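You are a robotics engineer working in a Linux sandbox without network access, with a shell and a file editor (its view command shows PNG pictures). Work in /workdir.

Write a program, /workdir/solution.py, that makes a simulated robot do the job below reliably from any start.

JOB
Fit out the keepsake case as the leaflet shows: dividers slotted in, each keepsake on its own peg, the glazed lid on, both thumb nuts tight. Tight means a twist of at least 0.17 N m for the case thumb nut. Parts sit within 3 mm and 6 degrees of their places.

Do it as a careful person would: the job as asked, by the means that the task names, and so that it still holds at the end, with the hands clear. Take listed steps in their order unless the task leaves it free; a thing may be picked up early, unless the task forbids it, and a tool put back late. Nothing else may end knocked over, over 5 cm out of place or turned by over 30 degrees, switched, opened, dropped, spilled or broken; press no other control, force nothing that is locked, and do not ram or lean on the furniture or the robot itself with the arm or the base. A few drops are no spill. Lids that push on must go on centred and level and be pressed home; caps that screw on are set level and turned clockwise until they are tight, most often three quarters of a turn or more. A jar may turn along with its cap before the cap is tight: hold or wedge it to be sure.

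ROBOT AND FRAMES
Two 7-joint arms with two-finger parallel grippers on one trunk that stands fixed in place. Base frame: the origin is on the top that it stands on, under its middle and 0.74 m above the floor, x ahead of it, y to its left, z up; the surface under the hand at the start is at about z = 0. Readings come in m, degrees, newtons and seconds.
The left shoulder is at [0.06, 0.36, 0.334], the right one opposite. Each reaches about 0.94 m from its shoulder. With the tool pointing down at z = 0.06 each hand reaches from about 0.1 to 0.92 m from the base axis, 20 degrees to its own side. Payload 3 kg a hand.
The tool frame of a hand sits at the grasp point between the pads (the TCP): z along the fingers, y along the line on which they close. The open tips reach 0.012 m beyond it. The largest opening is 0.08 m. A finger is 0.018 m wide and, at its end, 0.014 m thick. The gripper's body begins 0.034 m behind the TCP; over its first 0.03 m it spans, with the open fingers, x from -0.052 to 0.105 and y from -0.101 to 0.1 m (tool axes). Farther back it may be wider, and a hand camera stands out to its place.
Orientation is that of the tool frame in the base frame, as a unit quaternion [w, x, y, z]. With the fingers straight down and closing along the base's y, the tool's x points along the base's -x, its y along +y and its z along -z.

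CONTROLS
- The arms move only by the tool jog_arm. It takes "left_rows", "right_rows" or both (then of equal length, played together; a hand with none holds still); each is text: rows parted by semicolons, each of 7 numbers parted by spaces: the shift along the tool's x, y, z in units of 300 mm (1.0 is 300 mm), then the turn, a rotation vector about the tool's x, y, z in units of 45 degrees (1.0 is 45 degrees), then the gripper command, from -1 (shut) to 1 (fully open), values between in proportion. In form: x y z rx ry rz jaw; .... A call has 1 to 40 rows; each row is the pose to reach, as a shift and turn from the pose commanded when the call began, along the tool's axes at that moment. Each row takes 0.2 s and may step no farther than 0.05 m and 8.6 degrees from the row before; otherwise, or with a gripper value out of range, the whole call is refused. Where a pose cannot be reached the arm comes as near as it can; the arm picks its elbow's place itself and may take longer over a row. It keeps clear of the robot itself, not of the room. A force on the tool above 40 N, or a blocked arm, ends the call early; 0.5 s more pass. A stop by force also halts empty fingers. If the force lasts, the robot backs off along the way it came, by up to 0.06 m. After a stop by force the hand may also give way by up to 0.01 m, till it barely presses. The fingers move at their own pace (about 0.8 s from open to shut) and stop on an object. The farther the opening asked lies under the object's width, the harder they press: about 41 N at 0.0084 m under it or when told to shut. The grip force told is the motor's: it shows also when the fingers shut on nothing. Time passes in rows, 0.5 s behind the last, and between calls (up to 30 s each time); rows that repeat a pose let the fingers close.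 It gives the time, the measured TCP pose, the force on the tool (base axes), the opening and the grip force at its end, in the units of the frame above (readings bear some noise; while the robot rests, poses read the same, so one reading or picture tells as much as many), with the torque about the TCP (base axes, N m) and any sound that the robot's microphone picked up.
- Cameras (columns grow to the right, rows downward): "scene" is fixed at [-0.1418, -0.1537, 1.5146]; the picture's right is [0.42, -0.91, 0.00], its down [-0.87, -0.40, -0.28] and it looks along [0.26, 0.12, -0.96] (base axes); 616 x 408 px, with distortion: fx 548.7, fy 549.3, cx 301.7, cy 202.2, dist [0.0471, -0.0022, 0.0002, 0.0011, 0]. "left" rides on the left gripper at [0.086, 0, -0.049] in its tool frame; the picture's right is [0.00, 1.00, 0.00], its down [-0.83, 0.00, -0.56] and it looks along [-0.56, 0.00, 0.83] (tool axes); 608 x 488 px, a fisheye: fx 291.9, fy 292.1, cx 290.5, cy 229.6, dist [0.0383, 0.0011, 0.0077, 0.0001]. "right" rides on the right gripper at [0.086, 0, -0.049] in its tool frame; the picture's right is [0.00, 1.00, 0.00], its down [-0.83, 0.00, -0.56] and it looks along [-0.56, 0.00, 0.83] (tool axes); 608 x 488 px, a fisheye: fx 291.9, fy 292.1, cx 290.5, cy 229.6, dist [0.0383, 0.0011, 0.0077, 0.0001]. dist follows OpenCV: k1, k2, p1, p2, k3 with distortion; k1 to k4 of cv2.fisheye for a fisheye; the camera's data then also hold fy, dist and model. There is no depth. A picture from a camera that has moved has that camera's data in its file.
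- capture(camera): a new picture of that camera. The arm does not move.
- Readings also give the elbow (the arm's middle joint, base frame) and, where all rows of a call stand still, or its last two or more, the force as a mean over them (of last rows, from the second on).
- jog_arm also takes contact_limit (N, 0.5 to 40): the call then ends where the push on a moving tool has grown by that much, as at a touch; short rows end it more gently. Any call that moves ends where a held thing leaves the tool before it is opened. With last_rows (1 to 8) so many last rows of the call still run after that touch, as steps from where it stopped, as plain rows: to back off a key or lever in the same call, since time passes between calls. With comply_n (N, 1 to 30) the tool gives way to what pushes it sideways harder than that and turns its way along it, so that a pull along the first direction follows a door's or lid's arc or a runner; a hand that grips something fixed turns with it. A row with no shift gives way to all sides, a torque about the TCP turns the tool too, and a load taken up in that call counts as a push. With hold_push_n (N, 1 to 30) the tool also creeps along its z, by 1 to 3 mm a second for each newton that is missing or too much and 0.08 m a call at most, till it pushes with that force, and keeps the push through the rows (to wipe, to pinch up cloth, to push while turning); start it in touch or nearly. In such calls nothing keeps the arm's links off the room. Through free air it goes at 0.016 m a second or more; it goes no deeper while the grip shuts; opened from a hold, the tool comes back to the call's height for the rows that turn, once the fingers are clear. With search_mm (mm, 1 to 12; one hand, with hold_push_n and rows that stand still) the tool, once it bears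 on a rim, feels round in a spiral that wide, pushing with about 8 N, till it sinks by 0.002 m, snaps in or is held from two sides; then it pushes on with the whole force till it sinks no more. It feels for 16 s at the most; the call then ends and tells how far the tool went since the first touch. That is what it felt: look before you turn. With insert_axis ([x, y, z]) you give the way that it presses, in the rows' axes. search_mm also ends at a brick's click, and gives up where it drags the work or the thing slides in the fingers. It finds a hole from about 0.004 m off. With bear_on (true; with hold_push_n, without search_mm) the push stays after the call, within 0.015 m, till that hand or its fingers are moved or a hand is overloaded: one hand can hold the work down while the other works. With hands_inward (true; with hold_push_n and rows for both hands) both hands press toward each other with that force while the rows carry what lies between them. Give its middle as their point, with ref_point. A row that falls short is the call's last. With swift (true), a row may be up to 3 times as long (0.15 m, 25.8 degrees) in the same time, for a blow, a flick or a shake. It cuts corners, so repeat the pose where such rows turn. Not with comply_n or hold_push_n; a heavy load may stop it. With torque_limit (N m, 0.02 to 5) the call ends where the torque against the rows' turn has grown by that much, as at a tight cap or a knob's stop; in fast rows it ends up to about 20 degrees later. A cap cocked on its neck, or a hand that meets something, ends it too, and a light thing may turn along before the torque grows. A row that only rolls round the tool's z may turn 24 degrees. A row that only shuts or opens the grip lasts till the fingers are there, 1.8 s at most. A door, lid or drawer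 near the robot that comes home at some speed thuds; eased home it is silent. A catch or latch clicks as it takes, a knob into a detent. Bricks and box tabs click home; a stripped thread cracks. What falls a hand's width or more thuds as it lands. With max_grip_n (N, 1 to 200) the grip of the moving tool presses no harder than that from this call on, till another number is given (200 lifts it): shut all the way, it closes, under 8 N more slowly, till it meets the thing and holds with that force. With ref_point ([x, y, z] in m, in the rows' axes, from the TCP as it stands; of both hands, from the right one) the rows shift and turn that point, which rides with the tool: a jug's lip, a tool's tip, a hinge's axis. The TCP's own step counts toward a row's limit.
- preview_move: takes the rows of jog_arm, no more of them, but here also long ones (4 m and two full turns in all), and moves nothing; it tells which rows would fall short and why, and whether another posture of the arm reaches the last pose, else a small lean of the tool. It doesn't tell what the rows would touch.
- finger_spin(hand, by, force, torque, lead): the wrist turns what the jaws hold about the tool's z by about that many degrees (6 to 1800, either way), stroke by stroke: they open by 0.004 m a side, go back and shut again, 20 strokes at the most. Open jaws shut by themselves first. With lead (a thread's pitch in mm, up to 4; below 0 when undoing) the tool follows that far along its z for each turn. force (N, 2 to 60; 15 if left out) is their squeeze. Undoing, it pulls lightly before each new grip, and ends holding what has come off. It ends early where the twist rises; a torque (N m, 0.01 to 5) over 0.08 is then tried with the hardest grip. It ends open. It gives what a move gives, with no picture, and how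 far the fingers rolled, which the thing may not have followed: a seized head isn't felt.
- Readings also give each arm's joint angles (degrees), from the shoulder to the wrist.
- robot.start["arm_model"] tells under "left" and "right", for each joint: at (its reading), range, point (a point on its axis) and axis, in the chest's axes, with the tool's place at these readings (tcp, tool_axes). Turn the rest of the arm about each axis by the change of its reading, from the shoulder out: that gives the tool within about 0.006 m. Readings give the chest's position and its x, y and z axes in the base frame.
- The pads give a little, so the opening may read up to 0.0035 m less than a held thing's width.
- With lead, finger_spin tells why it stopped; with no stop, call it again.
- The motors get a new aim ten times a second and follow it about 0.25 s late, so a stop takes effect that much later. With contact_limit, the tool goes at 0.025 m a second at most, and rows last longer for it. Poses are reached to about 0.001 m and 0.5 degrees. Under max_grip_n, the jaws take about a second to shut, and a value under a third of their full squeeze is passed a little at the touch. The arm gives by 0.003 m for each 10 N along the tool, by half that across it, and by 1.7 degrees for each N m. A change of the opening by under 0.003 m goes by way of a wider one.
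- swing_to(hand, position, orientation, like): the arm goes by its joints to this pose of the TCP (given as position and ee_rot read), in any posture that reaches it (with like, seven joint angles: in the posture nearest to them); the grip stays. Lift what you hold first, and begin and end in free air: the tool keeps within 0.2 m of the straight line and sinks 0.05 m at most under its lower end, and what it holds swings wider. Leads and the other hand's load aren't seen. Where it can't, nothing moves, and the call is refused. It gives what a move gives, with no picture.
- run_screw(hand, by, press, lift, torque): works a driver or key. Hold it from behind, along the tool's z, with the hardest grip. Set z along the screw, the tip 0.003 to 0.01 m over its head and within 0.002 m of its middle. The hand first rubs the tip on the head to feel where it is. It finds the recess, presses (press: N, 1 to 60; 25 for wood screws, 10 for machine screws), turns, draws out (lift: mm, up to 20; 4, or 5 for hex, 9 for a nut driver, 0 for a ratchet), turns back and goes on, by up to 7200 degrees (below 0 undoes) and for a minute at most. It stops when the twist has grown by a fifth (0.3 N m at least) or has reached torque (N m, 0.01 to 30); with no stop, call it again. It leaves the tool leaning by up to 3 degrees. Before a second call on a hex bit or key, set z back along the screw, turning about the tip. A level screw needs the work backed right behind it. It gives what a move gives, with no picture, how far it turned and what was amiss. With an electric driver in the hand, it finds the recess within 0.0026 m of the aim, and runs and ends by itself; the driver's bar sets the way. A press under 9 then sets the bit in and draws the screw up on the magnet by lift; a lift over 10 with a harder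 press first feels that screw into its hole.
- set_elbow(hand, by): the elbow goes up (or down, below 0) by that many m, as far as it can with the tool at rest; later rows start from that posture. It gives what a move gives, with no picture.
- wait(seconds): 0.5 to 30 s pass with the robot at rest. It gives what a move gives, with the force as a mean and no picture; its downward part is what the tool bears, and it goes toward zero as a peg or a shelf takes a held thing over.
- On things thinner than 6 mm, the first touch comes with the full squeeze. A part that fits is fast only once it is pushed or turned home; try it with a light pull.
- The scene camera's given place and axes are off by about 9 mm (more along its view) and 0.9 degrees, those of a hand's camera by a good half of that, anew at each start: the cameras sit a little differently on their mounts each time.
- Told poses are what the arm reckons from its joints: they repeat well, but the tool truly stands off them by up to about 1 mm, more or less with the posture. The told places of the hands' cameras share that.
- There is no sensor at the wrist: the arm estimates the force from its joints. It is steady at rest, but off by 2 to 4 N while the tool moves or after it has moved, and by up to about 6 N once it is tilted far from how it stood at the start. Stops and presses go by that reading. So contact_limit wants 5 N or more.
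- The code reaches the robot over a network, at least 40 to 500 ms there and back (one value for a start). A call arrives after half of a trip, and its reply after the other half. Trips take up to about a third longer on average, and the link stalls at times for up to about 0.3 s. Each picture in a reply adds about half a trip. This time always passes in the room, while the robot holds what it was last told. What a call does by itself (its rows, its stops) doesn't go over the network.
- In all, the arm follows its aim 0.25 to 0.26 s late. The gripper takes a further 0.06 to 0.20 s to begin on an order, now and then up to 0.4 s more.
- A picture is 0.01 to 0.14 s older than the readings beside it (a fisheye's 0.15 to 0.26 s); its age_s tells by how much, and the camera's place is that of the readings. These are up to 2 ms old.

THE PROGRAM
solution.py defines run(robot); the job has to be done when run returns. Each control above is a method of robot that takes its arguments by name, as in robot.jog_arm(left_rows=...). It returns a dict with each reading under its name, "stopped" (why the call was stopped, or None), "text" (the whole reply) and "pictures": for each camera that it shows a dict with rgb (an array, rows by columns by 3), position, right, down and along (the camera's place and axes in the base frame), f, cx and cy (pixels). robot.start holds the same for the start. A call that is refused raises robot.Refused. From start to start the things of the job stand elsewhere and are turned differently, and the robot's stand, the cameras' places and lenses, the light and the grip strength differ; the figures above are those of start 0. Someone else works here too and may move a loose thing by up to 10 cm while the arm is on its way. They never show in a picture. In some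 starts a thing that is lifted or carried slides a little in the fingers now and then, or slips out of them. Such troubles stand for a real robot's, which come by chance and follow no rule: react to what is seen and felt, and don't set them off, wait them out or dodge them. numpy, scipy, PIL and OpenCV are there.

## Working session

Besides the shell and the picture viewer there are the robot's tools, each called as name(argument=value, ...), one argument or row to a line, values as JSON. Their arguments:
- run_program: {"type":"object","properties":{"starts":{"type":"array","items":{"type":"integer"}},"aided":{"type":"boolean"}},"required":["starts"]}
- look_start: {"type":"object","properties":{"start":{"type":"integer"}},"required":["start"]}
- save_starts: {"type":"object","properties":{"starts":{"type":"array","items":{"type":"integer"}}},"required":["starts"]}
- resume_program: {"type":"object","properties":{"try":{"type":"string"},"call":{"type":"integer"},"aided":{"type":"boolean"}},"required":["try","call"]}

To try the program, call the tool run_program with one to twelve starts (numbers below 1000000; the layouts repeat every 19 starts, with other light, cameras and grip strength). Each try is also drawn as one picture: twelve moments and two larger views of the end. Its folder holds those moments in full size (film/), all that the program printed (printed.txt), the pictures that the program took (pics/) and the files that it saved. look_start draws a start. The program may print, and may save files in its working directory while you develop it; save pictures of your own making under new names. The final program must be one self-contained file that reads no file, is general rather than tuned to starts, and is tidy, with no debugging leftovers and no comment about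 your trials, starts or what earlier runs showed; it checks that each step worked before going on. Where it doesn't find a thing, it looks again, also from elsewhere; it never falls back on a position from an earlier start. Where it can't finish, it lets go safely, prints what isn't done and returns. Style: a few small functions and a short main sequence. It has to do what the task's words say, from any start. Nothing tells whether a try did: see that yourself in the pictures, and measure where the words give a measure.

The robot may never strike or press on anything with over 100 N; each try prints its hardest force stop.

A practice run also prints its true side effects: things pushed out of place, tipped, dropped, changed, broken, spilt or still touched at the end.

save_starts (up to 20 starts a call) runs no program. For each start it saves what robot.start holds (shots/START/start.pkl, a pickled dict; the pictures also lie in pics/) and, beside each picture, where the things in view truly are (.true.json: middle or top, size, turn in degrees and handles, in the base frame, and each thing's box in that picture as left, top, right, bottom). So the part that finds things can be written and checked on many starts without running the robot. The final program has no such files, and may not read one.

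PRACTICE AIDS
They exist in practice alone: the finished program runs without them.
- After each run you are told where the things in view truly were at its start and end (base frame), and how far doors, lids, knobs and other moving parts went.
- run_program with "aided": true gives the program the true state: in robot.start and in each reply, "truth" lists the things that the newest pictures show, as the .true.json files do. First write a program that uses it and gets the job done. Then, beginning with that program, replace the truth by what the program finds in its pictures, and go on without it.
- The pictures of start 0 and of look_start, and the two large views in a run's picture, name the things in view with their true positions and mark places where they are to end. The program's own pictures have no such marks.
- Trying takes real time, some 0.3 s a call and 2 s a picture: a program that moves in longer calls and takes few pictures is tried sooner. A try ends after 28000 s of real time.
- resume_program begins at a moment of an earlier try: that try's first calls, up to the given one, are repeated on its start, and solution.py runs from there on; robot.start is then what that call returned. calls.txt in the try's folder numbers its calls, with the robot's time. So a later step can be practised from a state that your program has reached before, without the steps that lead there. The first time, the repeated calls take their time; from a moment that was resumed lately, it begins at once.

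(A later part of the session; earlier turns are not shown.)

```bash
cd /workdir/dev; cat p7_steps.py
```

```text
# ---------------------------------------------------------------- taking a part

APPROACH = 0.11
PITCHES = np.arange(-48, 64, 3)
PITCHED = np.array([tool_frame([0, 0, 0, 0, pitch]) for pitch in PITCHES])
HAND_DEPTHS = np.min(PITCHED[:, 2, :3] @ hand_points(OPEN).T, axis=1)
PAD_SPOTS = np.array([(0, 3), (3, 5), (4, 8), (2, 9.5)]) * MM


def set_down_pose(kind, in_hand):
    """The cost and the tool frame for setting a held thing down at the origin: standing if can be, else lying."""
    poses = PITCHED @ in_hand
    tilts = np.degrees(np.arccos(np.clip(poses[:, 2, 2], -1, 1)))
    depths = np.min(poses[:, 2, :3] @ kind.skin.T, axis=1) + poses[:, 2, 3]
    drops = np.maximum(0, depths - HAND_DEPTHS + 1.5 * MM)
    costs = np.where(tilts < kind.steady, 4 * tilts / kind.steady, 10 + abs(tilts - 90) / 10) + abs(PITCHES) / 50 + (drops / MM) ** 2 / 2
    best = np.argmin(costs)
    return costs[best], frame(*-(poses[best] @ kind.middle)[:2, 3], drops[best] - depths[best]) @ PITCHED[best]


def upright_grips(kind):
    """Costs and tool frames, in the part's frame, from which it can go straight into the case."""
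    return [(rank * (kind.role == "divider"), frame(yaw=turn) @ frame(x, y, kind.hold, *angles) @ FINGERS_DOWN)
            for turn in kind.turns for rank, (x, y, *angles) in enumerate(kind.handles)]


def slanted_grips(part):
    """The same for a keepsake or nut that lies on its side or stands in a tight place, and has to be set down first."""
    waist, into_part = apply(part.pose, part.kind.waist * UP), inverse(part.pose)
    ways = [(0, yaw, 0) for yaw in range(0, 360, 15)]
    if 45 < lean(part.pose) < 135:
        ways = [((askew / 15) ** 2, heading(part.pose, 2) + end + askew, roll)
                for end in (0, 180) for askew in range(-40, 41, 10) for roll in (0, -10, 10)]
    for (cost, yaw, roll), pitch, (low, ahead) in itertools.product(ways, range(-39, 60, 3), PAD_SPOTS):
        grip = into_part @ tool_frame([*waist, yaw, pitch, roll]) @ frame(np.sign(pitch) * low, 0, -ahead)
        yield cost + set_down_pose(part.kind, inverse(grip))[0] + (ahead / (8 * MM)) ** 4, grip


def grip_options(bench, part, grips, gap):
    """Those of the grips that leave the hand room, the easiest first."""
    ranked = []
    for cost, grip in grips:
        stances = [arm.stance(part.pose @ grip) for arm in bench.arms]
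        pitch, roll = stances[0][4:]
        cost += abs(pitch) / 50 + abs(roll) / 6
        if -40 < pitch < 60 and abs(roll) < 16:
            ranked.append((cost + min(map(Arm.strain, bench.arms, stances)), cost, grip))
    for _, cost, grip in sorted((each for each in ranked if each[0] < 40), key=lambda each: each[0]):
        tools = [part.pose @ grip @ frame(z=-back) for back in (APPROACH, 0.06, 0.04, 0.02, 0)]
        if bench.cramp(tools[-1:], gap, part) < np.inf:
            yield cost + bench.cramp(tools, gap, part) + 2 * bench.hidden(part, tools[-1]), tools[::4], grip


def approach(bench, part):
    """Bring a hand to a short way from the part. Returns its grip, and whether that lets it put the part in."""
    seat, gap = bench.case.pose @ part.seat, part.kind.gap
    far = {arm: min(8, arm.strain(np.r_[seat[:3, 3], arm.easy_yaw(seat[:3, 3]), 0, 0])) for arm in bench.arms}
    try:
        move = bench.choose(grip_options(bench, part, upright_grips(part.kind), gap), far, gap)
        return move.plan, far[move.arm] < 8
    except Trouble:
        if not part.kind.round:
            raise
    options = itertools.islice(grip_options(bench, part, slanted_grips(part), gap + 0.006), 250)
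    return bench.choose(options, dict.fromkeys(bench.arms, 0), gap + 0.006).plan, False


def close_in(bench, part, grip):
    """Bring the fingers round the part in steps, keeping it in sight."""
    arm, before, views = bench.arm, part.pose, []
    for back, options in ((0.04, {}), (0, {"contact_limit": 10}), (0, {"contact_limit": 10})):
        views.append(arm.look())
        pose = sharpen(part.kind, before, views, bench.in_front(part)).pose
        edges = fit(part.shape, pose, views[-1:], 0.5, 0.2, (1,), bench.in_front(part))
        paint = likeness(part.kind, pose[None], [Sight(views[-1], bench.obstacles(part), bench.mat)])[1]
        if edges.support < 0.3 or paint < -0.45:
            raise Trouble("it is not where it was")
        part.pose = pose
        arm.move(arm.stance(pose @ grip @ frame(z=-back)), step=0.02, **options)


def draw_aside(bench):
    """Slide the load to where it can rise freely: an arm's base bulges out over what lies at its foot."""
    arm = bench.arm
    points = apply(arm.tool @ bench.in_hand, bench.load.kind.skin[::3]) + 4 * MM * UP
    shifts = np.vstack([length * SPOKES[::3] for length in np.arange(0, 0.075, 0.01)])
    shift = max(shifts, key=lambda shift: min(bench.room(points + shift), 0.02) - 0.1 * np.linalg.norm(shift))
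    bench.taken_at = frame(*shift) @ arm.tool
    arm.move(arm.aim + [*shift[:2], 4 * MM, 0, 0, 0], step=0.005)


def take(bench, part):
    """Grip and lift a part. Tells whether it can go into the case in this grip."""
    grip, direct = approach(bench, part)
    arm, way_in = bench.arm, bench.arm.aim
    close_in(bench, part, grip)
    in_hand = inverse(arm.tool) @ part.pose
    arm.grip(0, part.kind.force)
    arm.grip(0, part.kind.force)
    if arm.opening < 1.5 * MM:
        arm.grip(part.kind.gap)
        raise Trouble("the fingers shut on nothing")
    bench.load, bench.width = part, arm.opening
    bench.in_hand = frame(y=-(in_hand @ grip)[1, 3]) @ in_hand
    part.pose = None
    if part.kind.role == "lid":
        draw_aside(bench)
    arm.move(raised(arm.aim, 0.02), step=0.005)
    if part.kind.round:
        arm.move(way_in)
    return direct


# ---------------------------------------------------------------- putting it down or in

PLAY = {"divider": ((1, 0.4, 0.2), (0.2, 0.1, 0.4)), "lid": ((1.5, 0.7, 1.5), (3, 2, 0.7))}
NUDGES = np.array([(0, 0), (0, 0), (1, 0), (-1, 0), (0, 1), (0, -1)]) * 1.7 * MM


def look_at_load(bench):
    """Find how the load sits in the fingers now."""
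    view, kind = bench.arm.look(), bench.load.kind
    play = PLAY.get(kind.role, ((2, 0.5, 3), (0.3, 0.3, 0.01)))
    found = fit(Assembly((kind.shape, bench.in_hand)), view.tool, [view], *play, (16, 6, 2, 1))
    if found.support < 0.45:
        raise Trouble("it does not show in the fingers as it should")
    change = inverse(view.tool) @ found.pose
    if kind.round:
        # One picture tells little along the line of sight, so only a clear slide counts.
        sight = (bench.in_hand @ kind.middle - CAMERA_MOUNT)[:3, 3]
        slide = change[2, 3] - change[0, 3] * sight[2] / sight[0]
        change = frame(z=slide * (abs(slide) > 2 * MM))
    bench.in_hand = change @ bench.in_hand
    return view


def let_go(bench, kind):
    """Open the fingers a little and draw them back."""
    arm = bench.arm
    arm.grip(arm.opening + (0.012 if kind.role == "lid" else 3.5 * MM))
    bench.load = None
    for back, step in ((0.02, 0.005), (0.045, 0.02)):
        arm.move(arm.stance(tool_frame(arm.aim) @ frame(z=-back)), step=step)


def free_spots(bench, count=16):
    """Places with the most room about them, on the mat if can be."""
    spots = np.array([(x, y, 0.02) for x in np.arange(0.18, 0.52, 0.02) for y in np.arange(-0.3, 0.56, 0.02)])
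    spots = spots[np.ptp(bench.ground(spots[:, None] + 0.035 * SPOKES), axis=1) == 0]
    merit = np.minimum(bench.clearance(spots), 0.09) - 0.1 * np.abs(spots[:, 1]) + 2 * bench.ground(spots)
    return [frame(x, y, bench.ground(np.array([x, y, 0]))) for x, y, _ in spots[np.argsort(-merit)[:count * 4:4]]]


def rest_options(bench, kind):
    """Ways to set the load down where it can be seen and taken again; the lid goes back where it was."""
    if kind.role == "lid":
        yield 0, [frame(z=0.04) @ bench.taken_at, bench.taken_at], None
        return
    tool = set_down_pose(kind, bench.in_hand)[1]
    for spot, yaw in itertools.product(free_spots(bench), range(0, 360, 30)):
        down = spot @ frame(yaw=yaw) @ tool
        tools, rest = [frame(z=0.04) @ down, down, down @ frame(z=-0.065)], down @ bench.in_hand
        skin = apply(rest, kind.skin)
        if bench.clearance(skin).min() > 0.01 and (kind.round or np.all(bench.ground(skin))):
            cost = bench.cramp(tools, kind.gap) + 10 * abs(spot[1, 3])
            if lean(rest) > 45:
                next_tool = tool_frame([*(rest @ kind.middle)[:2, 3], spot[2, 3] + 0.02, heading(rest, 2) + 180, -30, 0])
                cost += min(20, bench.cramp([next_tool], kind.gap) + min(arm.strain(arm.stance(next_tool)) for arm in bench.arms))
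            yield cost, tools, None


def set_down(bench):
    """Put the load on a free spot, upright if the grip allows, to take it anew."""
    part, arm = bench.load, bench.arm
    stance = bench.choose(rest_options(bench, part.kind)).stances[1]
    arm.lower(raised(stance, -2 * MM), 1.2 * MM, 6 if part.kind.round else 15)
    pose, part.doubtful = tool_frame(stance) @ bench.in_hand, part.kind.round
    part.pose = pose if part.kind.round else level(pose, MAT_Z)
    let_go(bench, part.kind)


def seat_options(bench, part):
    """Ways to hold the part in its seat, by the room that they leave for the hand; a low keepsake may lean a little."""
    kind, hand = part.kind, hand_points(bench.arm.opening + MM)
    unturned = frame(yaw=heading(FINGERS_DOWN @ bench.in_hand)) if kind.round else np.eye(4)
    leans = (0, -3.5, 3.5, -7, 7) if kind.role == "keepsake" and kind.hold < 0.028 else (0,)
    for yaw, roll in itertools.product(kind.turns, leans):
        seat = part.seat @ frame(yaw=yaw) @ frame(z=0.006, roll=roll) @ frame(z=-0.006) @ unturned
        tool = bench.case.pose @ seat @ inverse(bench.in_hand)
        room = bench.room(np.vstack([apply(frame(z=over) @ tool, hand) for over in (1.5 * MM, 0.012)]))
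        if room > -1.5 * MM:
            yield 2.5 * max(0, 3 - room / MM) + abs(roll) / 10, [frame(z=kind.hover) @ tool, tool], seat


def follow_case(bench, views, hiding=()):
    """Find the case again, for it slides at a light push; tells whether it is about where it was."""
    hiding = [*hiding, *((part.shape, part.pose) for part in bench.parts if part.seated and part.kind.round)]
    case = fit(bench.outfit(), bench.case.pose, views, (3, 3, 0.3), (0.07, 0.07, 0.8), (14, 4, 1), hiding)
    if case.support > 0.5:
        bench.place_case(case.pose)
    return case.support > 0.5


def take_aim(bench, part):
    """Hover over the seat and look at both the part and the case; returns the stance that seats it."""
    arm = bench.arm
    seat = bench.choose(seat_options(bench, part)).plan
    view = look_at_load(bench)
    if not follow_case(bench, [view], [(part.shape, view.tool @ bench.in_hand)]):
        bench.unsure = True
        raise Trouble("the case is not where it was")
    nudge = NUDGES[part.misses % len(NUDGES)]
    return arm.stance(bench.case.pose @ seat @ inverse(bench.in_hand) @ frame(*nudge) @ inverse(view.tool) @ arm.tool)


def wiggle(entry):
    """Rows that circle outward and inward again while they sink a little way past entry."""
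    share = np.linspace(0, 1, 40)
    radius, angle = 3 * MM * (1 - np.abs(2 * share - 1)), 10 * np.pi * share
    return entry + np.c_[radius * np.cos(angle), radius * np.sin(angle), -(1.5 + 4.5 * share) * MM, np.zeros((40, 3))]


def goes_in(arm, kind, goal):
    """Lower the load from just over its seat, and tell whether it got there."""
    near = arm.jog(rows_between([arm.aim, raised(goal, kind.entry + 4 * MM)], 0.01, 8), contact_limit=10)
    if kind.round:
        return near and arm.lower(goal, MM, 7) < kind.home
    return near and arm.jog(wiggle(raised(goal, kind.entry)), contact_limit=25) and arm.lower(goal, 1.4 * MM, 15) < kind.home


def insert(bench, part):
    """Lower the part into its seat; where it catches, lift it and take aim again."""
    # A long part that has caught is turned in the fingers, and soon has to be set straight.
    for _ in range({"divider": 1, "lid": 2}.get(part.kind.role, 4)):
        goal = take_aim(bench, part)
        if goes_in(bench.arm, part.kind, goal):
            return
        part.misses += 1
        bench.arm.move(raised(goal, part.kind.hover), step=0.005)
    bench.unsure = part.misses % 4 == 0
    raise Trouble("it does not go in")


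def check_seat(bench, part):
    """Look whether the part sits in its seat; in doubt, look from other sides too."""
    bench.arm.grip(0.05)
    views = [bench.arm.look()]
    part.seated, part.pose = True, bench.case.pose @ part.seat
    for _ in range(3):
        follow_case(bench, views)
        found = fit(part.shape, part.pose, views, 1, (1.5, 1.5, 0.01) if part.kind.round else 0.3, (4, 1), bench.obstacles(part))
        if found.support > 0.4 and np.all(apart(part.pose, found.pose) < (3 * MM, 6)):
            return
        views += look_from(bench, viewpoints(bench, part, views))
    part.seated, part.pose = False, None
    raise Trouble("it does not sit in its place")


# ---------------------------------------------------------------- the thumb nuts

TIGHT = 0.19


def wring(arm):
    """Turn the nut on with a hard grip, until the fingers slip on it if it is down; returns the twist felt."""
    gap, felt = arm.gap, []
    arm.move(np.r_[arm.aim[:3], arm.easy_yaw(arm.aim) + 25, 0, 0])
    idle = arm.twist
    arm.grip(0, 42)
    arm.grip(0, 42)
    for _ in range(11):
        arm.jog([arm.aim - [0, 0, 0, 5, 0, 0]] * 3)
        felt.append(arm.twist)
    arm.grip(gap)
    return np.percentile(felt, 75) - (idle + arm.twist) / 2


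def tighten(bench, part):
    """Spin the nut down its stud, and wring it until the twist is reached."""
    arm, seat = bench.arm, bench.case.pose @ part.seat
    nut, bench.load = arm.tool @ bench.in_hand, None
    for by in (360, 1080, 1080, 240, 240, 480, 720, 720):
        reply = arm.read(bench.robot.finger_spin(hand=arm.side, by=by, force=20, torque=TIGHT, lead=1.0))
        arm.aim, arm.gap = arm.at, arm.opening
        guess = frame(*arm.at[:2], max(seat[2, 3], nut[2, 3] - reply["fingers rolled"] / 360 * MM))
        found = fit(part.shape, guess, [arm.look()], (1.5, 1.5, 1), (0.1, 0.1, 0.01))
        if found.support < 0.5:
            raise Trouble("it did not take the thread")
        nut, part.seated = found.pose, True
        bench.place_case(frame(*(nut - bench.case.pose @ part.seat)[:2, 3]) @ bench.case.pose)
        arm.move(np.r_[nut[:2, 3], nut[2, 3] + part.kind.hold, arm.aim[3], 0, 0])
        if nut[2, 3] < seat[2, 3] + 1.5 * MM and wring(arm) > TIGHT:
            return
    raise Trouble("it does not come tight")


# ---------------------------------------------------------------- the job

def leaflet_parts():
    """The parts in the leaflet's order, with their seats; the case's x runs to the right, its y to the back."""
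    keepsakes = ["urchin shell", "pine cone", "thread reel", "table bell",
                 "bottle cork", "chess pawn", "toy lighthouse", "painted egg"]
    return [Thing("long divider", frame(z=FLOOR)),
            *[Thing("short divider", frame(x, 0, FLOOR, 90)) for x in (-CELL, CELL, 0)],
            *[Thing(name, frame((n % 4 - 1.5) * CELL, (0.5 - n // 4) * CELL, FLOOR)) for n, name in enumerate(keepsakes)],
            Thing("lid", frame(z=RIM)),
            *[Thing("thumb nut", frame(x, 0, RIM + LID_HEIGHT)) for x in (STUD_X, -STUD_X)]]


def free_hand(bench):
    """After trouble: set down what the hand still holds, and back away."""
    arm = bench.arm
    arm.read(bench.robot.wait(seconds=0.5))
    try:
        if bench.load and arm.opening > max(0.6 * bench.width, 0.8 * MM):
            arm.jog(rows_between([arm.aim, raised(arm.aim, 0.05)], 0.01, 8))
            return set_down(bench)
        bench.load = None
        arm.move(arm.stance(tool_frame(arm.aim) @ frame(z=-0.04)), step=0.01)
    except (Trouble, bench.robot.Refused) as trouble:
        print("The hand does not come free:", trouble)
        bench.failed += bench.chosen
        bench.unsure = True


def install(bench, part):
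    """Get one part into its place, looking for it again and trying anew after any trouble."""
    for attempt in range(12):
        try:
            if bench.load:
                set_down(bench)
            if attempt in (5, 9):
                forget(bench)
            if part.seated or not locate(bench, part):
                break
            if not take(bench, part):
                continue
            insert(bench, part)
            if part.kind.role == "nut":
                tighten(bench, part)
            let_go(bench, part.kind)
            return check_seat(bench, part)
        except (Trouble, bench.robot.Refused) as trouble:
            print(f"{part.name}: {trouble}")
            part.doubtful = True
            bench.failed += bench.chosen
            free_hand(bench)
    raise Trouble(f"the {part.name} could not be put in its place")


def retire(bench):
    """Put down what the hand may still hold, and take it out of the way."""
    if bench.load:
        free_hand(bench)
    try:
        bench.park()
    except (Trouble, bench.robot.Refused) as trouble:
        print("The hand is not parked:", trouble)


def run(robot):
    bench = Bench(robot, leaflet_parts())
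    to_do = list(bench.parts)
    try:
        for bench.arm in bench.arms:
            bench.arm.move(raised(bench.arm.aim, max(0, 0.37 - bench.arm.aim[2])))
            bench.park()
        survey(bench)
        note_holders(bench)
        while to_do:
            install(bench, to_do[0])
            del to_do[0]
        print("The case is fitted out.")
    except (Trouble, robot.Refused) as trouble:
        print(f"Stopped: {trouble}. Not done:", ", ".join(part.name for part in to_do))
    retire(bench)
```

```bash
cd /workdir/dev; cat p3_find.py; cat hook.py
```

```text
# ---------------------------------------------------------------- finding things by their paint

PAINTS = {
    "mat": [(105, 116, 119)],
    "pale wood": [(180, 157, 125), (128, 113, 92)],
    "cork": [(170, 134, 91), (115, 85, 52)],
    "brass": [(140, 112, 48), (190, 187, 125)],
    "brown": [(66, 48, 37)],
    "black": [(36, 37, 39), (70, 73, 80)],
    "white": [(172, 171, 167)],
    "red": [(130, 43, 42), (168, 100, 96), (172, 140, 135)],
    "blue": [(80, 123, 163)],
    "violet": [(139, 112, 158)],
}
LOOKALIKES = {"cork": "pale wood", "black": "brown"}
BARE = len(PAINTS)
GRID = 0.004
TABLE = np.stack(np.meshgrid(np.arange(-0.04, 0.76, GRID), np.arange(-0.5, 0.74, GRID), indexing="ij"), axis=-1)
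Find = namedtuple("Find", "gain share pose")


def tone(rgb):
    """Brightness, redness and blueness, in units of how much they vary on one paint."""
    return np.log(np.float32(rgb) + 10) @ np.float32([[1.1, 20, 0], [1.1, -20, -20], [1.1, 0, 20]])


def balanced(image):
    """The picture's tones, freed of the light and colour cast that show on the mat and the table."""
    tones = tone(cv2.GaussianBlur(image, (0, 0), 0.8))
    off = tones[::8, ::8, None] - tone([PAINTS["mat"][0], PAINTS["pale wood"][0]])
    cast = 0 * off[:, :, 0]
    for leeway in (2.0, 1.3, 1.0):
        weights = np.exp(-0.6 * np.sum(((off - cast[:, :, None]) / [leeway, 1, 1]) ** 2, axis=-1, keepdims=True))
        sums = [gaussian_filter(each.sum(2), (5, 5, 0)) + 0.2 * each.mean((0, 1, 2)) for each in (weights * off, weights)]
        cast = sums[0] / (sums[1] + 1e-9)
    return tones - cv2.resize(np.float32(cast), tones.shape[1::-1])


class Sight:
    """How much each pixel of a view speaks for each paint rather than for bare ground (-1 to 1), and for BARE ground."""

    def __init__(self, view, known, mat=None):
        self.view, tones = view, balanced(view.image)
        odds = np.stack([sum((1 + np.sum((tones - shade) ** 2, axis=-1) / 8) ** -6 for shade in tone(shades))
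                         for shades in PAINTS.values()], axis=-1)
        odds /= odds.sum(-1, keepdims=True)
        bare = odds[..., :2].sum(-1, keepdims=True)
        self.votes = np.float16(np.dstack([odds - bare, bare]))
        self.votes[..., :2] += odds[..., :2]
        for paint, passes_for in LOOKALIKES.items():
            self.votes[..., list(PAINTS).index(paint)] += 0.7 * odds[..., list(PAINTS).index(passes_for)]
        self.open = np.ones(tones.shape[:2], np.uint8)
        if mat is not None:
            outline = apply(mat, SPOKES / np.abs(SPOKES).max(1, keepdims=True) * (MAT.halves[0] - 5 * MM) + MAT_Z * UP)
            on_mat = cv2.fillPoly(0 * self.open, [np.int32(view.project(outline))], 1)
            self.votes[..., 1] *= on_mat
        for shape, pose in known:
            self.cover(shape, pose)

    def cover(self, shape, pose):
        """Silence the pixels that a known thing takes up."""
        pixels = self.view.project(apply(pose, shape.skin()))
        pixels = pixels[np.linalg.norm(pixels - self.view.centre, axis=1) < 1.4 * self.view.focal[0]]
        if len(pixels):
            cv2.fillConvexPoly(self.open, cv2.convexHull(np.int32(pixels.round())), 0)

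    def vote(self, points, paints):
        """The votes for paints at points, and whether there are any."""
        pixels = np.int32(self.view.project(points) + 0.5)
        index = np.ravel_multi_index((pixels[..., 1], pixels[..., 0]), self.open.shape, mode="clip")
        counted = self.open.take(index)
        return np.float32(self.votes.take(index * (BARE + 1) + paints)) * counted, counted


class Kind:
    """A shape with its telling coats, each (paint, from and to which height in mm), and the way to handle it."""

    def __init__(self, name, shape, *coats, role="keepsake", hold=0, waist=0, handles=((0, 0, 0, 0),), gap=None, force=20, entry=7.5, home=4.5):
        self.name, self.shape, self.coats, self.role, self.force = name, shape, coats, role, force
        self.round = isinstance(shape, Turned)
        self.turns = range(0, 360, 15 if self.round else 180)
        self.middle, self.skin = frame(z=shape.height / 2), shape.skin()
        self.hold, self.waist, self.entry, self.home = hold * MM, waist * MM, entry * MM, home * MM
        self.hover = self.entry + (0.042 if role == "keepsake" else 0.009)
        self.handles = np.array(handles) * [MM, MM, 1, 1]
        self.gap = gap * MM if gap else 2 * shape.radius + 0.01
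        self.steady = min(25, 0.6 * np.degrees(np.arctan2(shape.radii[0], 0.43 * shape.height))) if self.round else 16

    @cached_property
    def surface(self):
        """Points spread evenly over the surface, their normals and their paints."""
        step = MM if self.round else 2 * MM
        axes = [np.arange(low - 1.7 * step, high + 2 * step, step) for low, high in zip(self.skin.min(0), self.skin.max(0))]
        points = np.stack(np.meshgrid(*axes, indexing="ij"), axis=-1)
        distance = self.shape.distance(points)
        slope = np.stack(np.gradient(distance, step), axis=-1)
        depth = distance / (np.linalg.norm(slope, axis=-1) + 1e-9)
        near = np.abs(depth) < step / 2
        normals = unit(slope[near])
        points, paints = points[near] - depth[near][:, None] * normals, np.full(len(normals), -1)
        for paint, *span in self.coats:
            low, high = span or (-np.inf, np.inf)
            paints[(low < points[:, 2] / MM) & (points[:, 2] / MM < high)] = list(PAINTS).index(paint)
        picked = np.random.default_rng(0).permutation(np.flatnonzero(paints >= 0))[:300]
        return points[picked], normals[picked], paints[picked]


def likeness(kind, poses, sights):
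    """For poses near each other: the net share of a thing's surface that shows its paint, and its share of what is seen."""
    points, normals, paints = kind.surface
    turns = poses[:, :3, :3].transpose(0, 2, 1)
    points, normals = points @ turns + poses[:, None, :3, 3], normals @ turns
    gain, area, looks = np.zeros(len(poses)), 0, 1
    for sight in sights:
        seen = sight.view.sees(points[0])
        if seen.any():
            facing = np.maximum(0, normals[:, seen] @ unit(sight.view.camera[:3, 3] - poses[:, :3, 3])[..., None])[..., 0]
            votes, counted = sight.vote(points[:, seen], paints[seen])
            gain += np.sum(facing * votes, axis=1)
            area += np.sum(facing * counted, axis=1)
            looks += counted[0].sum() / len(seen)
    return gain / (looks * len(paints)), gain / (area + 0.03 * len(paints))


def settled(kind, poses, ground):
    """Poses let down until they touch the ground."""
    skin = kind.skin if kind.round else kind.surface[0]
    points = skin @ poses[:, :3, :3].transpose(0, 2, 1) + poses[:, None, :3, 3]
    poses[:, 2, 3] -= np.min(points[..., 2] - ground(points), axis=1)
    return poses


def climb(kind, seeds, sights, ground, turns):
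    """The best pose near the seeds, by keeping the best of ever smaller random changes."""
    chance, poses = np.random.default_rng(0), np.array(seeds)
    for spread in np.geomspace(1, 0.15, 8):
        tries = poses[chance.integers(len(poses), size=100)] @ kind.middle
        change = Rotation.from_rotvec(chance.normal(size=(100, 3)) * turns * spread, degrees=True)
        tries[:, :3, :3] = change.as_matrix() @ tries[:, :3, :3]
        tries[:, :2, 3] += chance.normal(size=(100, 2)) * 5 * MM * spread
        poses = settled(kind, np.concatenate([poses, tries @ inverse(kind.middle)]), ground)
        gain, share = likeness(kind, poses, sights)
        best = np.argsort(-gain)[:6]
        found, poses = Find(gain[best[0]], share[best[0]], poses[best[0]]), poses[best]
    return found


def on_edge(spot, ground):
    """Whether a small thing at spot may lean on the mat's edge."""
    return np.ptp(ground(spot[:3, 3] + 0.02 * SPOKES)) > 0


def rough_poses(kind, spot, sights, ground):
    """The ways in which a thing may rest with its middle at about spot; the first is upright."""
    def tipped(yaws, pitch):
        return [frame(*spot[:3, 3], yaw, pitch) @ inverse(kind.middle) for yaw in yaws]

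    if not kind.round:
        uneven = np.ptp(ground(apply(spot, kind.skin))) > 0
        return [climb(kind, [spot @ inverse(kind.middle)], sights, ground, (0.5 * uneven, 0.5 * uneven, 3))]
    found = [climb(kind, tipped([0], 0), sights, ground, 0)]
    if found[0].share > -0.55:
        spot = found[0].pose @ kind.middle
        found.append(climb(kind, tipped(range(0, 360, 20), 92), sights, ground, (3, 3, 12)))
        found.append(climb(kind, tipped([heading(found[1].pose, 2) + 180], 92), sights, ground, (3, 3, 8)))
        if kind.role == "keepsake":
            found.append(climb(kind, tipped([0], 180), sights, ground, 0))
        if on_edge(spot, ground):
            found.append(climb(kind, tipped(range(0, 360, 20), 25), sights, ground, (6, 6, 12)))
    return found


def likely_spots(kind, sights):
    """Frames for a thing's middle where the table, seen from above, shows its paints in its outline; best first."""
    height = kind.shape.height / 2 if kind.round else kind.shape.height - 3 * MM
    points = np.dstack([TABLE, np.full(TABLE.shape[:2], MAT_Z + height)])
    total, looks = 0, 1
    for sight in sights:
        seen = sight.view.sees(points)
        votes, counted = zip(*(sight.vote(points, paint) for paint in set(kind.surface[2])))
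        total, looks = total + seen * np.max(votes, axis=0), looks + seen * counted[0]
    half = int(np.linalg.norm(kind.skin, axis=1).max() / GRID) + 6
    patch = np.dstack([*np.mgrid[-half:half + 1, -half:half + 1] * GRID, np.full((2 * half + 1,) * 2, height)])
    yaws, fits = [0] if kind.round else range(-180, 0, 3), []
    for yaw in yaws:
        distance = kind.shape.distance(apply(frame(yaw=-yaw), patch))
        inside, around = distance < 3 * MM, (distance > 0.012) & (distance < 0.022)
        fits.append(cv2.filter2D(np.float32(total / looks), -1, inside / inside.sum() - around / around.sum()))
    best = np.max(fits, axis=0)
    for peak in sorted(zip(*np.nonzero(best == cv2.dilate(best, np.ones((9, 9))))), key=lambda peak: -best[peak]):
        yield frame(*TABLE[peak], MAT_Z + kind.shape.height / 2, yaws[np.argmax([each[peak] for each in fits])])


def on_table(spot, sights):
    """Whether it is mostly bare table or mat that shows round a spot."""
    ring = np.r_[spot[:2, 3], MAT_Z] + 0.035 * SPOKES
    votes, counted = np.hstack([sight.vote(ring[sight.view.sees(ring)], BARE) for sight in sights]).sum(1)
    return votes > 0.5 * counted


def sharpen(kind, pose, views, in_front):
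    """A resting thing's pose, fitted to its edges."""
    if kind.round:
        shift, turn = ((2.5, 2.5, 0.4), (0.05, 0.05, 0.01)) if lean(pose) < 1 else (1.5, (3, 3, 0.01))
    else:
        shift, turn = (3, 3, 0.4), (0.05, 0.05, 1.5) if lean(pose) < 0.5 else (1, 1, 1.5)
    return fit(kind.shape, pose, views, shift, turn, in_front=in_front, about=kind.shape.height / 2)


def overhang(kind, pose, sights):
    """How far a divider's wood seems to go on beyond its ends, from -1 to 1."""
    beyond = kind.shape.halves[0, 0] + 0.012
    return max(likeness(STUB, (pose @ frame(side * beyond))[None], sights)[1][0] for side in (-1, 1))


def examine(kind, spot, sights, ground, in_front):
    """The pose near spot that paint and edges bear out best, with its merit; no pose if there is none."""
    rough, found = rough_poses(kind, spot, sights, ground), [(0, None)]
    for each in rough:
        if each.share > 0.15 and each.gain > 0.6 * max(other.gain for other in rough):
            sharp = sharpen(kind, each.pose, [sight.view for sight in sights], in_front)
            merit = each.gain * each.share * sharp.support ** 4 * (1.6 if each is rough[0] else 1)
            if kind.role == "divider":
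                merit *= 1 - overhang(kind, sharp.pose, sights)
            found.append((merit * (sharp.support > 0.45), sharp.pose))
    return max(found, key=lambda each: each[0])


STUB = Kind("stub", Block((0, 0, 14, 4, 8, 26)), ("pale wood",), gap=24)
KINDS = {kind.name: kind for kind in [
    Kind("case", CASE, ("black",), ("white", 7.5, 8.5), role="ground", gap=80),
    Kind("mat", MAT, ("mat",), role="ground", gap=80),
    Kind("long divider", LONG_DIVIDER, ("pale wood",), role="divider", hold=26, handles=[(17, 0, 0, 0), (-17, 0, 0, 0)], gap=24, force=200, entry=41, home=9),
    Kind("short divider", SHORT_DIVIDER, ("pale wood",), role="divider", hold=26, handles=[(22, 0, 0, 0), (-22, 0, 0, 0), (-34, 0, 0, 0), (-30, 0, 0, -15)], gap=24, force=200, entry=41, home=9),
    Kind("lid", LID, ("cork",), role="lid", hold=17.5, handles=[(0, 66, 0, 0), (0, 66, 180, 0)], gap=36, force=200, entry=24),
    Kind("urchin shell", SHAPES["urchin shell"], ("violet",), hold=22, waist=10),
    Kind("pine cone", SHAPES["pine cone"], ("brown",), hold=25, waist=19),
    Kind("thread reel", SHAPES["thread reel"], ("red", 3.4, 28.6), ("red", 31.8, 33), hold=33, waist=25),
    Kind("table bell", SHAPES["table bell"], ("brass",), hold=33, waist=15),
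    Kind("bottle cork", SHAPES["bottle cork"], ("cork",), hold=33, waist=25),
    Kind("chess pawn", SHAPES["chess pawn"], ("black",), hold=32, waist=30.5),
    Kind("toy lighthouse", SHAPES["toy lighthouse"], ("red", 8, 13), ("red", 31.5, 39), hold=31, waist=26),
    Kind("painted egg", SHAPES["painted egg"], ("blue",), hold=26, waist=17),
    Kind("thumb nut", SHAPES["thumb nut"], ("brass",), role="nut", hold=15.5, waist=7.5, force=40, entry=8, home=10),
]}


# ---------------------------------------------------------------- DEV ONLY
import pickle, time, traceback, builtins, resource
np.set_printoptions(precision=4, suppress=True, linewidth=250)
def P(T): return np.r_[T[:3,3]*1000,Rotation.from_matrix(T[:3,:3]).as_euler('ZYX',degrees=True)].round(1).tolist()
def mm(v): return (v*[1e3,1e3,1e3,1,1,1]).round(1).tolist()
TN={'case':'keepsake case','lid':'glazed case lid','thumb nut':'case thumb nut'}
LOG=open('log.txt','w',buffering=1); DEV=dict(fits=[],states=[],loads=[],depth=0)
def log(*a): builtins.print('#%d t%.0f'%(DEV['spy'].n,DEV['spy'].last['time_s']),*a,file=LOG)
class Abort(BaseException): pass
class Skip(BaseException): pass
def print(*a):
    log('PRINT',*a); builtins.print(*a); DEV['prints']=DEV.get('prints',0)+1
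    if DEV['prints']==DEV.get('patience',99): raise Skip()
class Spy:
    def __init__(s, robot):
        s.r=robot; s.start=robot.start; s.Refused=robot.Refused; s.n=0; s.shots={}; s.last=robot.start; s.truth={}; DEV['spy']=s; s.note(robot.start)
    def note(s,r):
        names={t['name'] for t in r.get('truth') or []}
        b=DEV.get('bench')
        for n in names:
            new=[t for t in r['truth'] if t['name']==n]; old=s.truth.get(n)
            if old and not (b and b.load and TN.get(b.load.name,b.load.name)==n):
                for t in new:
                    o=min(old,key=lambda o:np.linalg.norm(np.subtract(o['centre'],t['centre'])))
                    if np.linalg.norm(np.subtract(o['centre'],t['centre']))>.0025 and len(new)<=len(old) and not (b and DEV.get('part') and TN.get(DEV['part'].name,DEV['part'].name)==n and t['centre'][2]>.025 and abs(t['centre'][0]-b.case.pose[0,3])<.08): log('TRUTH-CHANGE',n,o['centre'],'->',t['centre'],'tilt',t['tilt'])
            if old and len(new)<len(old): 
                for t in new: old=sorted(old,key=lambda o:np.linalg.norm(np.subtract(o['centre'],t['centre'])))[1:]
                new=new+old
            s.truth[n]=new
    def __getattr__(s,name):
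        def call(**kw):
            if s.last['time_s']>DEV.get('limit',2600): raise Abort()
            r=getattr(s.r,name)(**kw); s.n+=1
            if name=='capture':
                h=kw['camera']; c={k:v for k,v in r['pictures'][h].items() if k!='rgb'}; c.update(truth=r.get('truth'),hand=h,opening=s.last.get(h+'_opening'),call=s.n)
                s.shots[s.n]=c; s.note(r)
            elif name!='preview_move':
                s.last=r
                extra=[l[:200] for l in r['text'].split('\n') if l.strip() and not l.startswith(('left_','right_','chest','time_s','truth','stops so far','head pan')) and 'joints allow' not in l and 'as much as was asked' not in l]
                if extra or (r['stopped'] and 'as much as was asked' not in r['stopped']): log(name,'STOP' if r['stopped'] else '',r['stopped'],extra,[round(x) for x in r[kw['hand']+'_joint angles']] if 'hand' in kw else '')
            elif 'every row is in reach' not in r: log('preview',r['text'][:160].replace('\n',' '))
            return r
        return call
def nearest_truth(name,c):
    ts=DEV['spy'].truth.get(TN.get(name,name))
    return min(ts,key=lambda t:np.linalg.norm(np.subtract(t['centre'],c))) if ts else None
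def terr(thing,pose=None):
    pose=thing.pose if pose is None else pose
    if pose is None: return 'NONE '+str([(t['centre'],t['tilt']) for t in DEV['spy'].truth.get(TN.get(thing.name,thing.name),[])])
    c=(pose@thing.kind.middle)[:3,3]; t=nearest_truth(thing.name,c)
    if t is None: return 'at %s tilt %d'%((c*1e3).round().tolist(),lean(pose))
    e=(c-t['centre'])*1e3; bad=np.linalg.norm(e[:2])>6 or abs(lean(pose)-t['tilt'])>15
    return '%sat %s err %s tilt %d/%d'%('BAD ' if bad else '',(c*1e3).round().tolist(),e.round(1).tolist(),lean(pose),t['tilt'])
def state(b):
    return dict(call=DEV['spy'].n,arm=b.arm.side,mounts=[a.mount for a in b.arms],gaps=[a.gap for a in b.arms],case=b.case.pose,mat=b.mat,parts=[(p.pose,p.seated) for p in b.parts],fix=[(('leaflet' if s is LEAFLET else 'holder'),p) for s,p in b.fixtures[3:]])
def dump(): pickle.dump(dict(shots=DEV['spy'].shots,states=DEV['states'],loads=DEV['loads']),open('meta.pkl','wb'))
def watch(name,after=None,before=None,owner=None):
    old=getattr(owner,name) if owner else globals()[name]
    def new(*a,**k):
        n=len(DEV['fits']); pre=before(*a) if before else None
        try: r=old(*a,**k)
        except Trouble as e:
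            log(name,'TROUBLE',e,' '.join(DEV['fits'][n:][-12:])); raise
        if after:
            m=after(r,pre,*a)
            if m is not None: log(name,m,'|',' '.join(DEV['fits'][n:][-12:]))
        return r
    setattr(owner,name,new) if owner else globals().__setitem__(name,new)
_fit=fit
def fit(*a,**k):
    r=_fit(*a,**k); DEV['fits'].append('%s%.2f/%d'%('' if lean(r.pose)<3 else '%d:'%lean(r.pose),r.support,r.count)); DEV['fit']=r; return r
def pre_install(b,p):
    DEV['part']=p; DEV['states'].append(state(b)); dump(); log('=====',p.name,'cpu %.0f'%time.process_time())
def pre_load(b):
    DEV['loads'].append((DEV['spy'].n+2,b.load.name,b.in_hand)); return b.in_hand
def held(b): return str(P(FINGERS_DOWN@b.in_hand))+' '+terr(b.load,b.arm.tool@b.in_hand)
watch('wring',lambda r,_,a: '%.2f %s'%(r,J(a)))
watch('search',lambda r,_,b,t,*s: t.name+' '+terr(t))
watch('calibrate',lambda r,_,b,v: '%s mount %s case %s'%(b.arm.side,P(b.arm.mount),P(b.case.pose)))
watch('install',None,pre_install)
_install=install
def install(b,p):
    if b.parts.index(p) not in DEV.get('subset',range(15)): return
    DEV['prints']=0
    try: _install(b,p)
    except Skip:
        log('SKIP',p.name); DEV['prints']=-99; free_hand(b)
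watch('approach',lambda r,_,b,p: '%s %s direct %s'%(b.arm.side,mm(b.arm.stance(p.pose@r[0])),r[1]))
watch('look_closer',lambda r,_,b,p: terr(p)+' doubtful %s'%p.doubtful)
watch('close_in',lambda r,_,b,p,g: terr(p))
watch('goes_in',lambda r,_,*a: 'MISS' if not r else None)
watch('take',lambda r,_,b,p: 'width %.1f in hand %s'%(b.width*1e3,P(FINGERS_DOWN@b.in_hand)))
watch('look_at_load',lambda r,pre,b: 'change %s %s'%(P(inverse(pre)@b.in_hand),terr(b.load,b.arm.tool@b.in_hand)),pre_load)
watch('take_aim',lambda r,_,b,p: 'goal %s case %s %s'%(mm(r),P(b.case.pose)[:4],(nearest_truth('case',np.zeros(3)) or {}).get('centre')))
watch('lower',lambda r,_,a,s,*k: 'left %.1f lag %s F %s'%(r*1e3,mm(a.at-s)[:4],DEV['spy'].last[a.side+'_contact_force']+DEV['spy'].last[a.side+'_wrist_torque']),owner=Arm)
watch('set_down',lambda r,p,b: terr(p),lambda b:b.load)
watch('check_seat',lambda r,_,b,p: terr(p)+' fit '+str(P(inverse(p.pose)@DEV['fit'].pose))+' sup %.2f'%DEV['fit'].support)
watch('draw_aside',lambda r,pre,b: str(mm(b.arm.at-pre)),lambda b:b.arm.at)
watch('tighten',lambda r,_,b,p: str(DEV['spy'].truth.get('case thumb nut')))
def J(arm): return [round(x) for x in DEV['spy'].last[arm.side+'_joint angles']]
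watch('tuck',lambda r,pre,a: None if abs(J(a)[0]-40)<15 and abs(pre[2])<70 else '%s %s -> %s'%(a.side,pre,J(a)),lambda a: J(a),owner=Arm)
watch('make_out',lambda r,_,b,v: 'mat %s case %s'%(P(b.mat),P(b.case.pose)))
_Bench=Bench
class Bench(_Bench):
    def __init__(s,*a): super().__init__(*a); DEV['bench']=s
_run=run
def run(robot):
    robot=Spy(robot)
    try: globals().get('main',_run)(robot)
    except Abort: builtins.print('DEV ABORT')
    except Exception: builtins.print(traceback.format_exc()); log(traceback.format_exc())
    log('END cpu %.0f rss %.0f MB'%(time.process_time(),resource.getrusage(resource.RUSAGE_SELF).ru_maxrss/1e3)); dump()
```

```bash
cd /workdir/dev; cat p4_arm.py p6_survey.py
```

```text
# ---------------------------------------------------------------- arms

OPEN = 0.08
SLACK = np.array([0.5 * MM] * 3 + [0.3] * 3)
TUCKED = [55, -10, -85, 125, 0, 60, -30]


def rows_between(stances, step, turn):
    """Stances along straight lines through the given ones, no farther apart than step and turn."""
    rows = []
    for start, end in itertools.pairwise(np.array(stances, float)):
        count = np.ceil(max(np.linalg.norm((end - start)[:3]) / step, np.abs(end - start)[3:].sum() / turn) - 1e-6)
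        rows.extend(np.linspace(start, end, int(count) + 1)[1:])
    return rows or [stances[-1]]


def raised(stance, by):
    return stance + [0, 0, by, 0, 0, 0]


class Arm:
    """One arm. Its measured stance (at) stays within SLACK of the one last asked for (aim)."""

    def __init__(self, robot, side):
        self.robot, self.side = robot, side
        self.sign = 1 if side == "left" else -1
        self.shoulder = np.array(robot.start["arm_model"][side]["point"][0][:2])
        self.rest = np.array([0.45, 0.62 * self.sign, 0.38, 0, 0, 0])
        self.gap, self.mount = OPEN, None
        self.read(robot.start)
        self.aim = self.at

    def read(self, reply):
        w, *xyz = reply[self.side + "_ee_rot"]
        self.tool = frame(*reply[self.side + "_position"])
        self.tool[:3, :3] = Rotation.from_quat([*xyz, w]).as_matrix()
        joints = reply[self.side + "_joint angles"]
        self.at = stance_of(self.tool, self.easy_yaw(self.tool[:3, 3]) + self.sign * (joints[6] + 45) / 2)
        self.opening, self.twist = reply[self.side + "_opening"], reply[self.side + "_wrist_torque"][2]
        self.contorted = abs(joints[2]) > 80
        return reply

    def polar(self, point):
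        x, y = point[:2] - self.shoulder
        return np.array([np.hypot(x, y), np.degrees(np.arctan2(y, x))])

    def easy_yaw(self, point):
        """The yaw at which the wrist is in the middle of its range."""
        return self.polar(point)[1] - 45 * self.sign

    def stance(self, tool):
        return stance_of(tool, self.easy_yaw(tool[:3, 3]))

    def strain(self, stance):
        """A cost for how near a stance is to the limits of reach and of the wrist, and the wrist to the mast."""
        wrist = apply(tool_frame(stance), [0, 0, -0.21])
        radius, turn = self.polar(wrist)[0], abs(stance[3] - self.easy_yaw(stance))
        if turn > 152 or not 0.24 < radius < 0.82:
            return np.inf
        return (turn / 110) ** 4 + max(0, 50 * (0.335 - radius), 30 * (radius - 0.7), 40 * (0.15 - np.hypot(*wrist[:2])))

    def text(self, rows):
        moves = [inverse(tool_frame(self.aim)) @ tool_frame(row) for row in rows]
        numbers = [(*move[:3, 3] / 0.3, *Rotation.from_matrix(move[:3, :3]).as_rotvec(degrees=True) / 45,
                    2 * self.gap / OPEN - 1) for move in moves]
        return {self.side + "_rows": "; ".join(" ".join(f"{value:.6f}" for value in row) for row in numbers)}

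    def jog(self, rows, **options):
        """Play rows; tells whether they all ran."""
        for first in range(0, len(rows), 40):
            chunk = rows[first:first + 40]
            stopped = self.read(self.robot.jog_arm(**self.text(chunk), **options))["stopped"]
            astray = np.any(np.abs(self.at - chunk[-1]) > 16 * SLACK)
            self.aim = self.at if stopped or astray else chunk[-1]
            if "left the tool" in str(stopped):
                raise Trouble("it slipped out of the fingers")
            if stopped or astray:
                return False
        return True

    def move(self, *stances, step=0.04, turn=8.0, **options):
        """Go in straight lines through free air."""
        through = self.jog(rows_between([self.aim, *stances], step, turn), **options)
        if not through and np.any(np.abs(self.at - stances[-1]) > 6 * SLACK):
            raise Trouble(f"the {self.side} hand did not get through")
        self.aim = self.at + np.clip(self.aim - self.at, -SLACK, SLACK)

    def tuck(self):
        """Swing to the resting place, if can be in a posture that turns the shoulder out of the other hand's way."""
        with suppress(self.robot.Refused):
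            self.read(self.robot.swing_to(hand=self.side, position=self.rest[:3].tolist(), orientation=[0, 0, 1, 0], like=TUCKED))
        self.aim = self.at

    def arc(self, start, end):
        """Stances from start to end that swing round the shoulder."""
        ends = [np.r_[self.polar(stance), stance[2:]] for stance in (start, end)]
        count = int(np.linalg.norm((end - start)[:3]) / 0.038) + 2
        return [np.r_[self.shoulder + apply(frame(yaw=azimuth), [radius, 0, 0])[:2], rest]
                for radius, azimuth, *rest in np.linspace(*ends, count)]

    def reaches(self, stances):
        rows = rows_between([self.aim, *stances], 0.04, 12)
        rows = [rows[index] for index in np.unique(np.linspace(0, len(rows) - 1, 40).round().astype(int))]
        return "every row is in reach" in self.robot.preview_move(**self.text(rows))

    def grip(self, gap, force=200):
        self.gap = float(np.clip(gap, 0, OPEN))
        self.jog([self.aim] * 3, max_grip_n=force)

    def lower(self, stance, step, limit):
        """Feel down to stance; tells how much higher the hand stays."""
        self.jog(rows_between([self.aim, raised(stance, -2 * MM)], step, 8), contact_limit=limit)
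        return self.at[2] - stance[2]

    def look(self):
        self.read(self.robot.wait(seconds=0.5))
        picture = self.robot.capture(camera=self.side)["pictures"][self.side]
        return View(picture, self.opening, np.eye(4) if self.mount is None else self.mount)


# ---------------------------------------------------------------- looking round

LOOKOUTS = [
    {"left": [(0.44, 0.45, 0.30, 0, 25), (0.42, 0.15, 0.30, 0, 25), (0.30, 0.0, 0.30, -10, 35)],
     "right": [(0.49, -0.17, 0.30, 0, 25), (0.30, -0.08, 0.30, 10, 35), (0.30, 0.12, 0.30, 10, 35)]},
    {"left": [(0.36, 0.55, 0.24, 30, 25), (0.52, 0.48, 0.24, 0, 0), (0.42, 0.22, 0.22, -30, 25), (0.20, 0.08, 0.22, -80, 15)],
     "right": [(0.54, -0.28, 0.22, 45, 0), (0.40, -0.30, 0.22, 0, 25), (0.42, 0.0, 0.22, 30, 25), (0.20, -0.08, 0.22, 80, 15)]},
]


def look_from(bench, options, arms=None):
    """A list with the view from the best of the options, or an empty one."""
    try:
        bench.choose(options, arms, OPEN)
        return [bench.arm.look()]
    except Trouble as trouble:
        print("No look from there:", trouble)
        return []


def tour(bench, stances):
    return [view for tool in map(tool_frame, stances) for view in look_from(bench, [(bench.cramp([tool], OPEN), [tool], None)])]


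def search(bench, thing, sights, *hints):
    """Look for a thing at the hints and all over the table; its pose becomes None if it is not to be seen."""
    kind, thing.pose = thing.kind, None
    free = (spot for spot in likely_spots(kind, sights)
            if not kind.round or bench.room(spot[None, :3, 3]) > 4 * MM and on_table(spot, sights))
    found = [examine(kind, spot, sights, bench.ground, bench.obstacles()) for spot in (*hints, *itertools.islice(free, 4))]
    thing.pose = max(found, key=lambda each: each[0])[1]
    thing.doubtful = thing.pose is not None and kind.round and (lean(thing.pose) > 1 or on_edge(thing.pose, bench.ground))


def calibrate(bench, views):
    """Learn how the working arm's camera sits on its mount, from pictures of the case."""
    arm, kind, case = bench.arm, bench.case.kind, bench.case.pose
    if case is None:
        sights = [Sight(view, bench.fixtures) for view in views]
        rough = [rough_poses(kind, spot, sights, bench.ground)[0] for spot in itertools.islice(likely_spots(kind, sights), 3)]
        case = level(max(rough, key=lambda each: each.gain).pose, MAT_Z)
    (x, y), side = case[:2, 3], -arm.sign
    stances = [(x + 0.04, y, 0.2, 0, 15), (x + 0.01, y, 0.11, 0, 10), (x, y + side * 0.045, 0.12, side * 90),
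               (x - 0.02, y, 0.11, side * 180)]
    arm.mount, case = fit_mount(views + tour(bench, stances), case)
    bench.place_case(case @ frame(yaw=180 * (np.sin(np.radians(heading(case))) > 0)))
    for view in views:
        view.camera = view.told @ arm.mount


def find_mat(bench, views):
    """Find the mat, and with it the leaflet and the wall behind it."""
    kind, sights = KINDS["mat"], [Sight(view, bench.obstacles()) for view in views]
    rough, = rough_poses(kind, next(likely_spots(kind, sights)), sights, lambda points: 0)
    bench.mat = fit(MAT, level(rough.pose, 0), views, (8, 8, 0.1), (0.01, 0.01, 2), (12, 4, 1), bench.obstacles()).pose
    behind = frame(*bench.mat[:2, 3], 0, wrap(heading(bench.mat), 180)) @ frame(0.1855)
    bench.fixtures.append((LEAFLET, behind @ frame(z=0.005, pitch=30)))
    bench.walls.append((WALL, behind))


def make_out(bench, views):
    """Find the case, and all loose parts that do not show where they were."""
    if bench.mat is None:
        find_mat(bench, views)
    sights = [Sight(view, bench.fixtures, bench.mat) for view in views]
    before = bench.case.pose
    search(bench, bench.case, sights)
    cases = [fit(bench.outfit(), level(pose, MAT_Z), views, (3, 3, 0.5), (0.1, 0.1, 1)) for pose in (before, bench.case.pose) if pose is not None]
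    bench.place_case(max(cases, key=lambda case: case.support).pose)
    for part in bench.parts:
        if part.pose is not None and not part.seated and likeness(part.kind, part.pose[None], sights)[1] < 0.3:
            part.pose = None
    for sight, (shape, pose) in itertools.product(sights, bench.obstacles()[len(bench.fixtures):]):
        sight.cover(shape, pose)
    for part in sorted((part for part in bench.parts if part.pose is None), key=lambda part: -len(part.kind.skin) * (not part.kind.round)):
        search(bench, part, sights)
        for sight in sights if part.pose is not None else ():
            sight.cover(part.shape, part.pose)


def forget(bench):
    for part in bench.parts:
        part.pose = part.pose if part.seated else None


def survey(bench):
    """Look over the table with both hands; if something is missing, look from elsewhere and begin afresh."""
    views, bench.unsure = [], False
    for _ in LOOKOUTS:
        lookouts = LOOKOUTS[bench.surveys % len(LOOKOUTS)]
        bench.surveys += 1
        if views:
            forget(bench)
        for arm in sorted(bench.arms, key=lambda arm: arm is not bench.arm):
            bench.use(arm)
            seen = tour(bench, lookouts[arm.side])
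            if arm.mount is None:
                calibrate(bench, seen)
            views += seen
        make_out(bench, views)
        if all(part.pose is not None for part in bench.parts):
            return


def note_holders(bench):
    """The dividers stand in little blocks that stay behind."""
    for part in bench.parts:
        if "divider" in part.name and part.pose is not None:
            bench.fixtures += [(HOLDER, part.pose @ frame(side * 0.72 * part.shape.halves[0, 0])) for side in (-1, 1)]


def viewpoints(bench, part, views):
    """Places from which to look at a part, the cheaper the more they differ from those of the views so far."""
    for yaw, (pitch, back) in itertools.product(range(0, 360, 30), ((0, 0.07), (-15, 0.07), (20, 0.07), (-32, 0.1), (-20, 0.16))):
        tool = tool_frame([*(part.pose @ part.kind.middle)[:3, 3], yaw, pitch]) @ frame(z=-back)
        seen = sum(max(0, 1 - apart(tool @ CAMERA_MOUNT, view.told)[0] / 0.16) for view in views)
        yield bench.cramp([tool], OPEN) + 4 * bench.hidden(part, tool) + 6 * seen + abs(pitch) / 60 + 20 * back, [tool], None


def look_closer(bench, part):
    """Look from three sides at where a small part was, and find anew where and how it rests."""
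    views, before = [], part.pose @ part.kind.middle
    for arms in (dict.fromkeys(bench.arms, 0), None, None):
        views += look_from(bench, viewpoints(bench, part, views), arms)
    if views:
        search(bench, part, [Sight(view, bench.obstacles(part), bench.mat) for view in views], before)
    part.doubtful = part.doubtful and apart(before, part.pose @ part.kind.middle)[0] > 0.03


def locate(bench, part):
    """Make sure where and how a part rests; tells whether it was found."""
    if part.doubtful and not part.kind.round:
        part.pose = None
    for _ in range(4):
        if part.pose is None or bench.unsure:
            survey(bench)
        if part.pose is not None and part.doubtful:
            look_closer(bench, part)
        if part.pose is not None and not part.doubtful:
            return True
    return False
```

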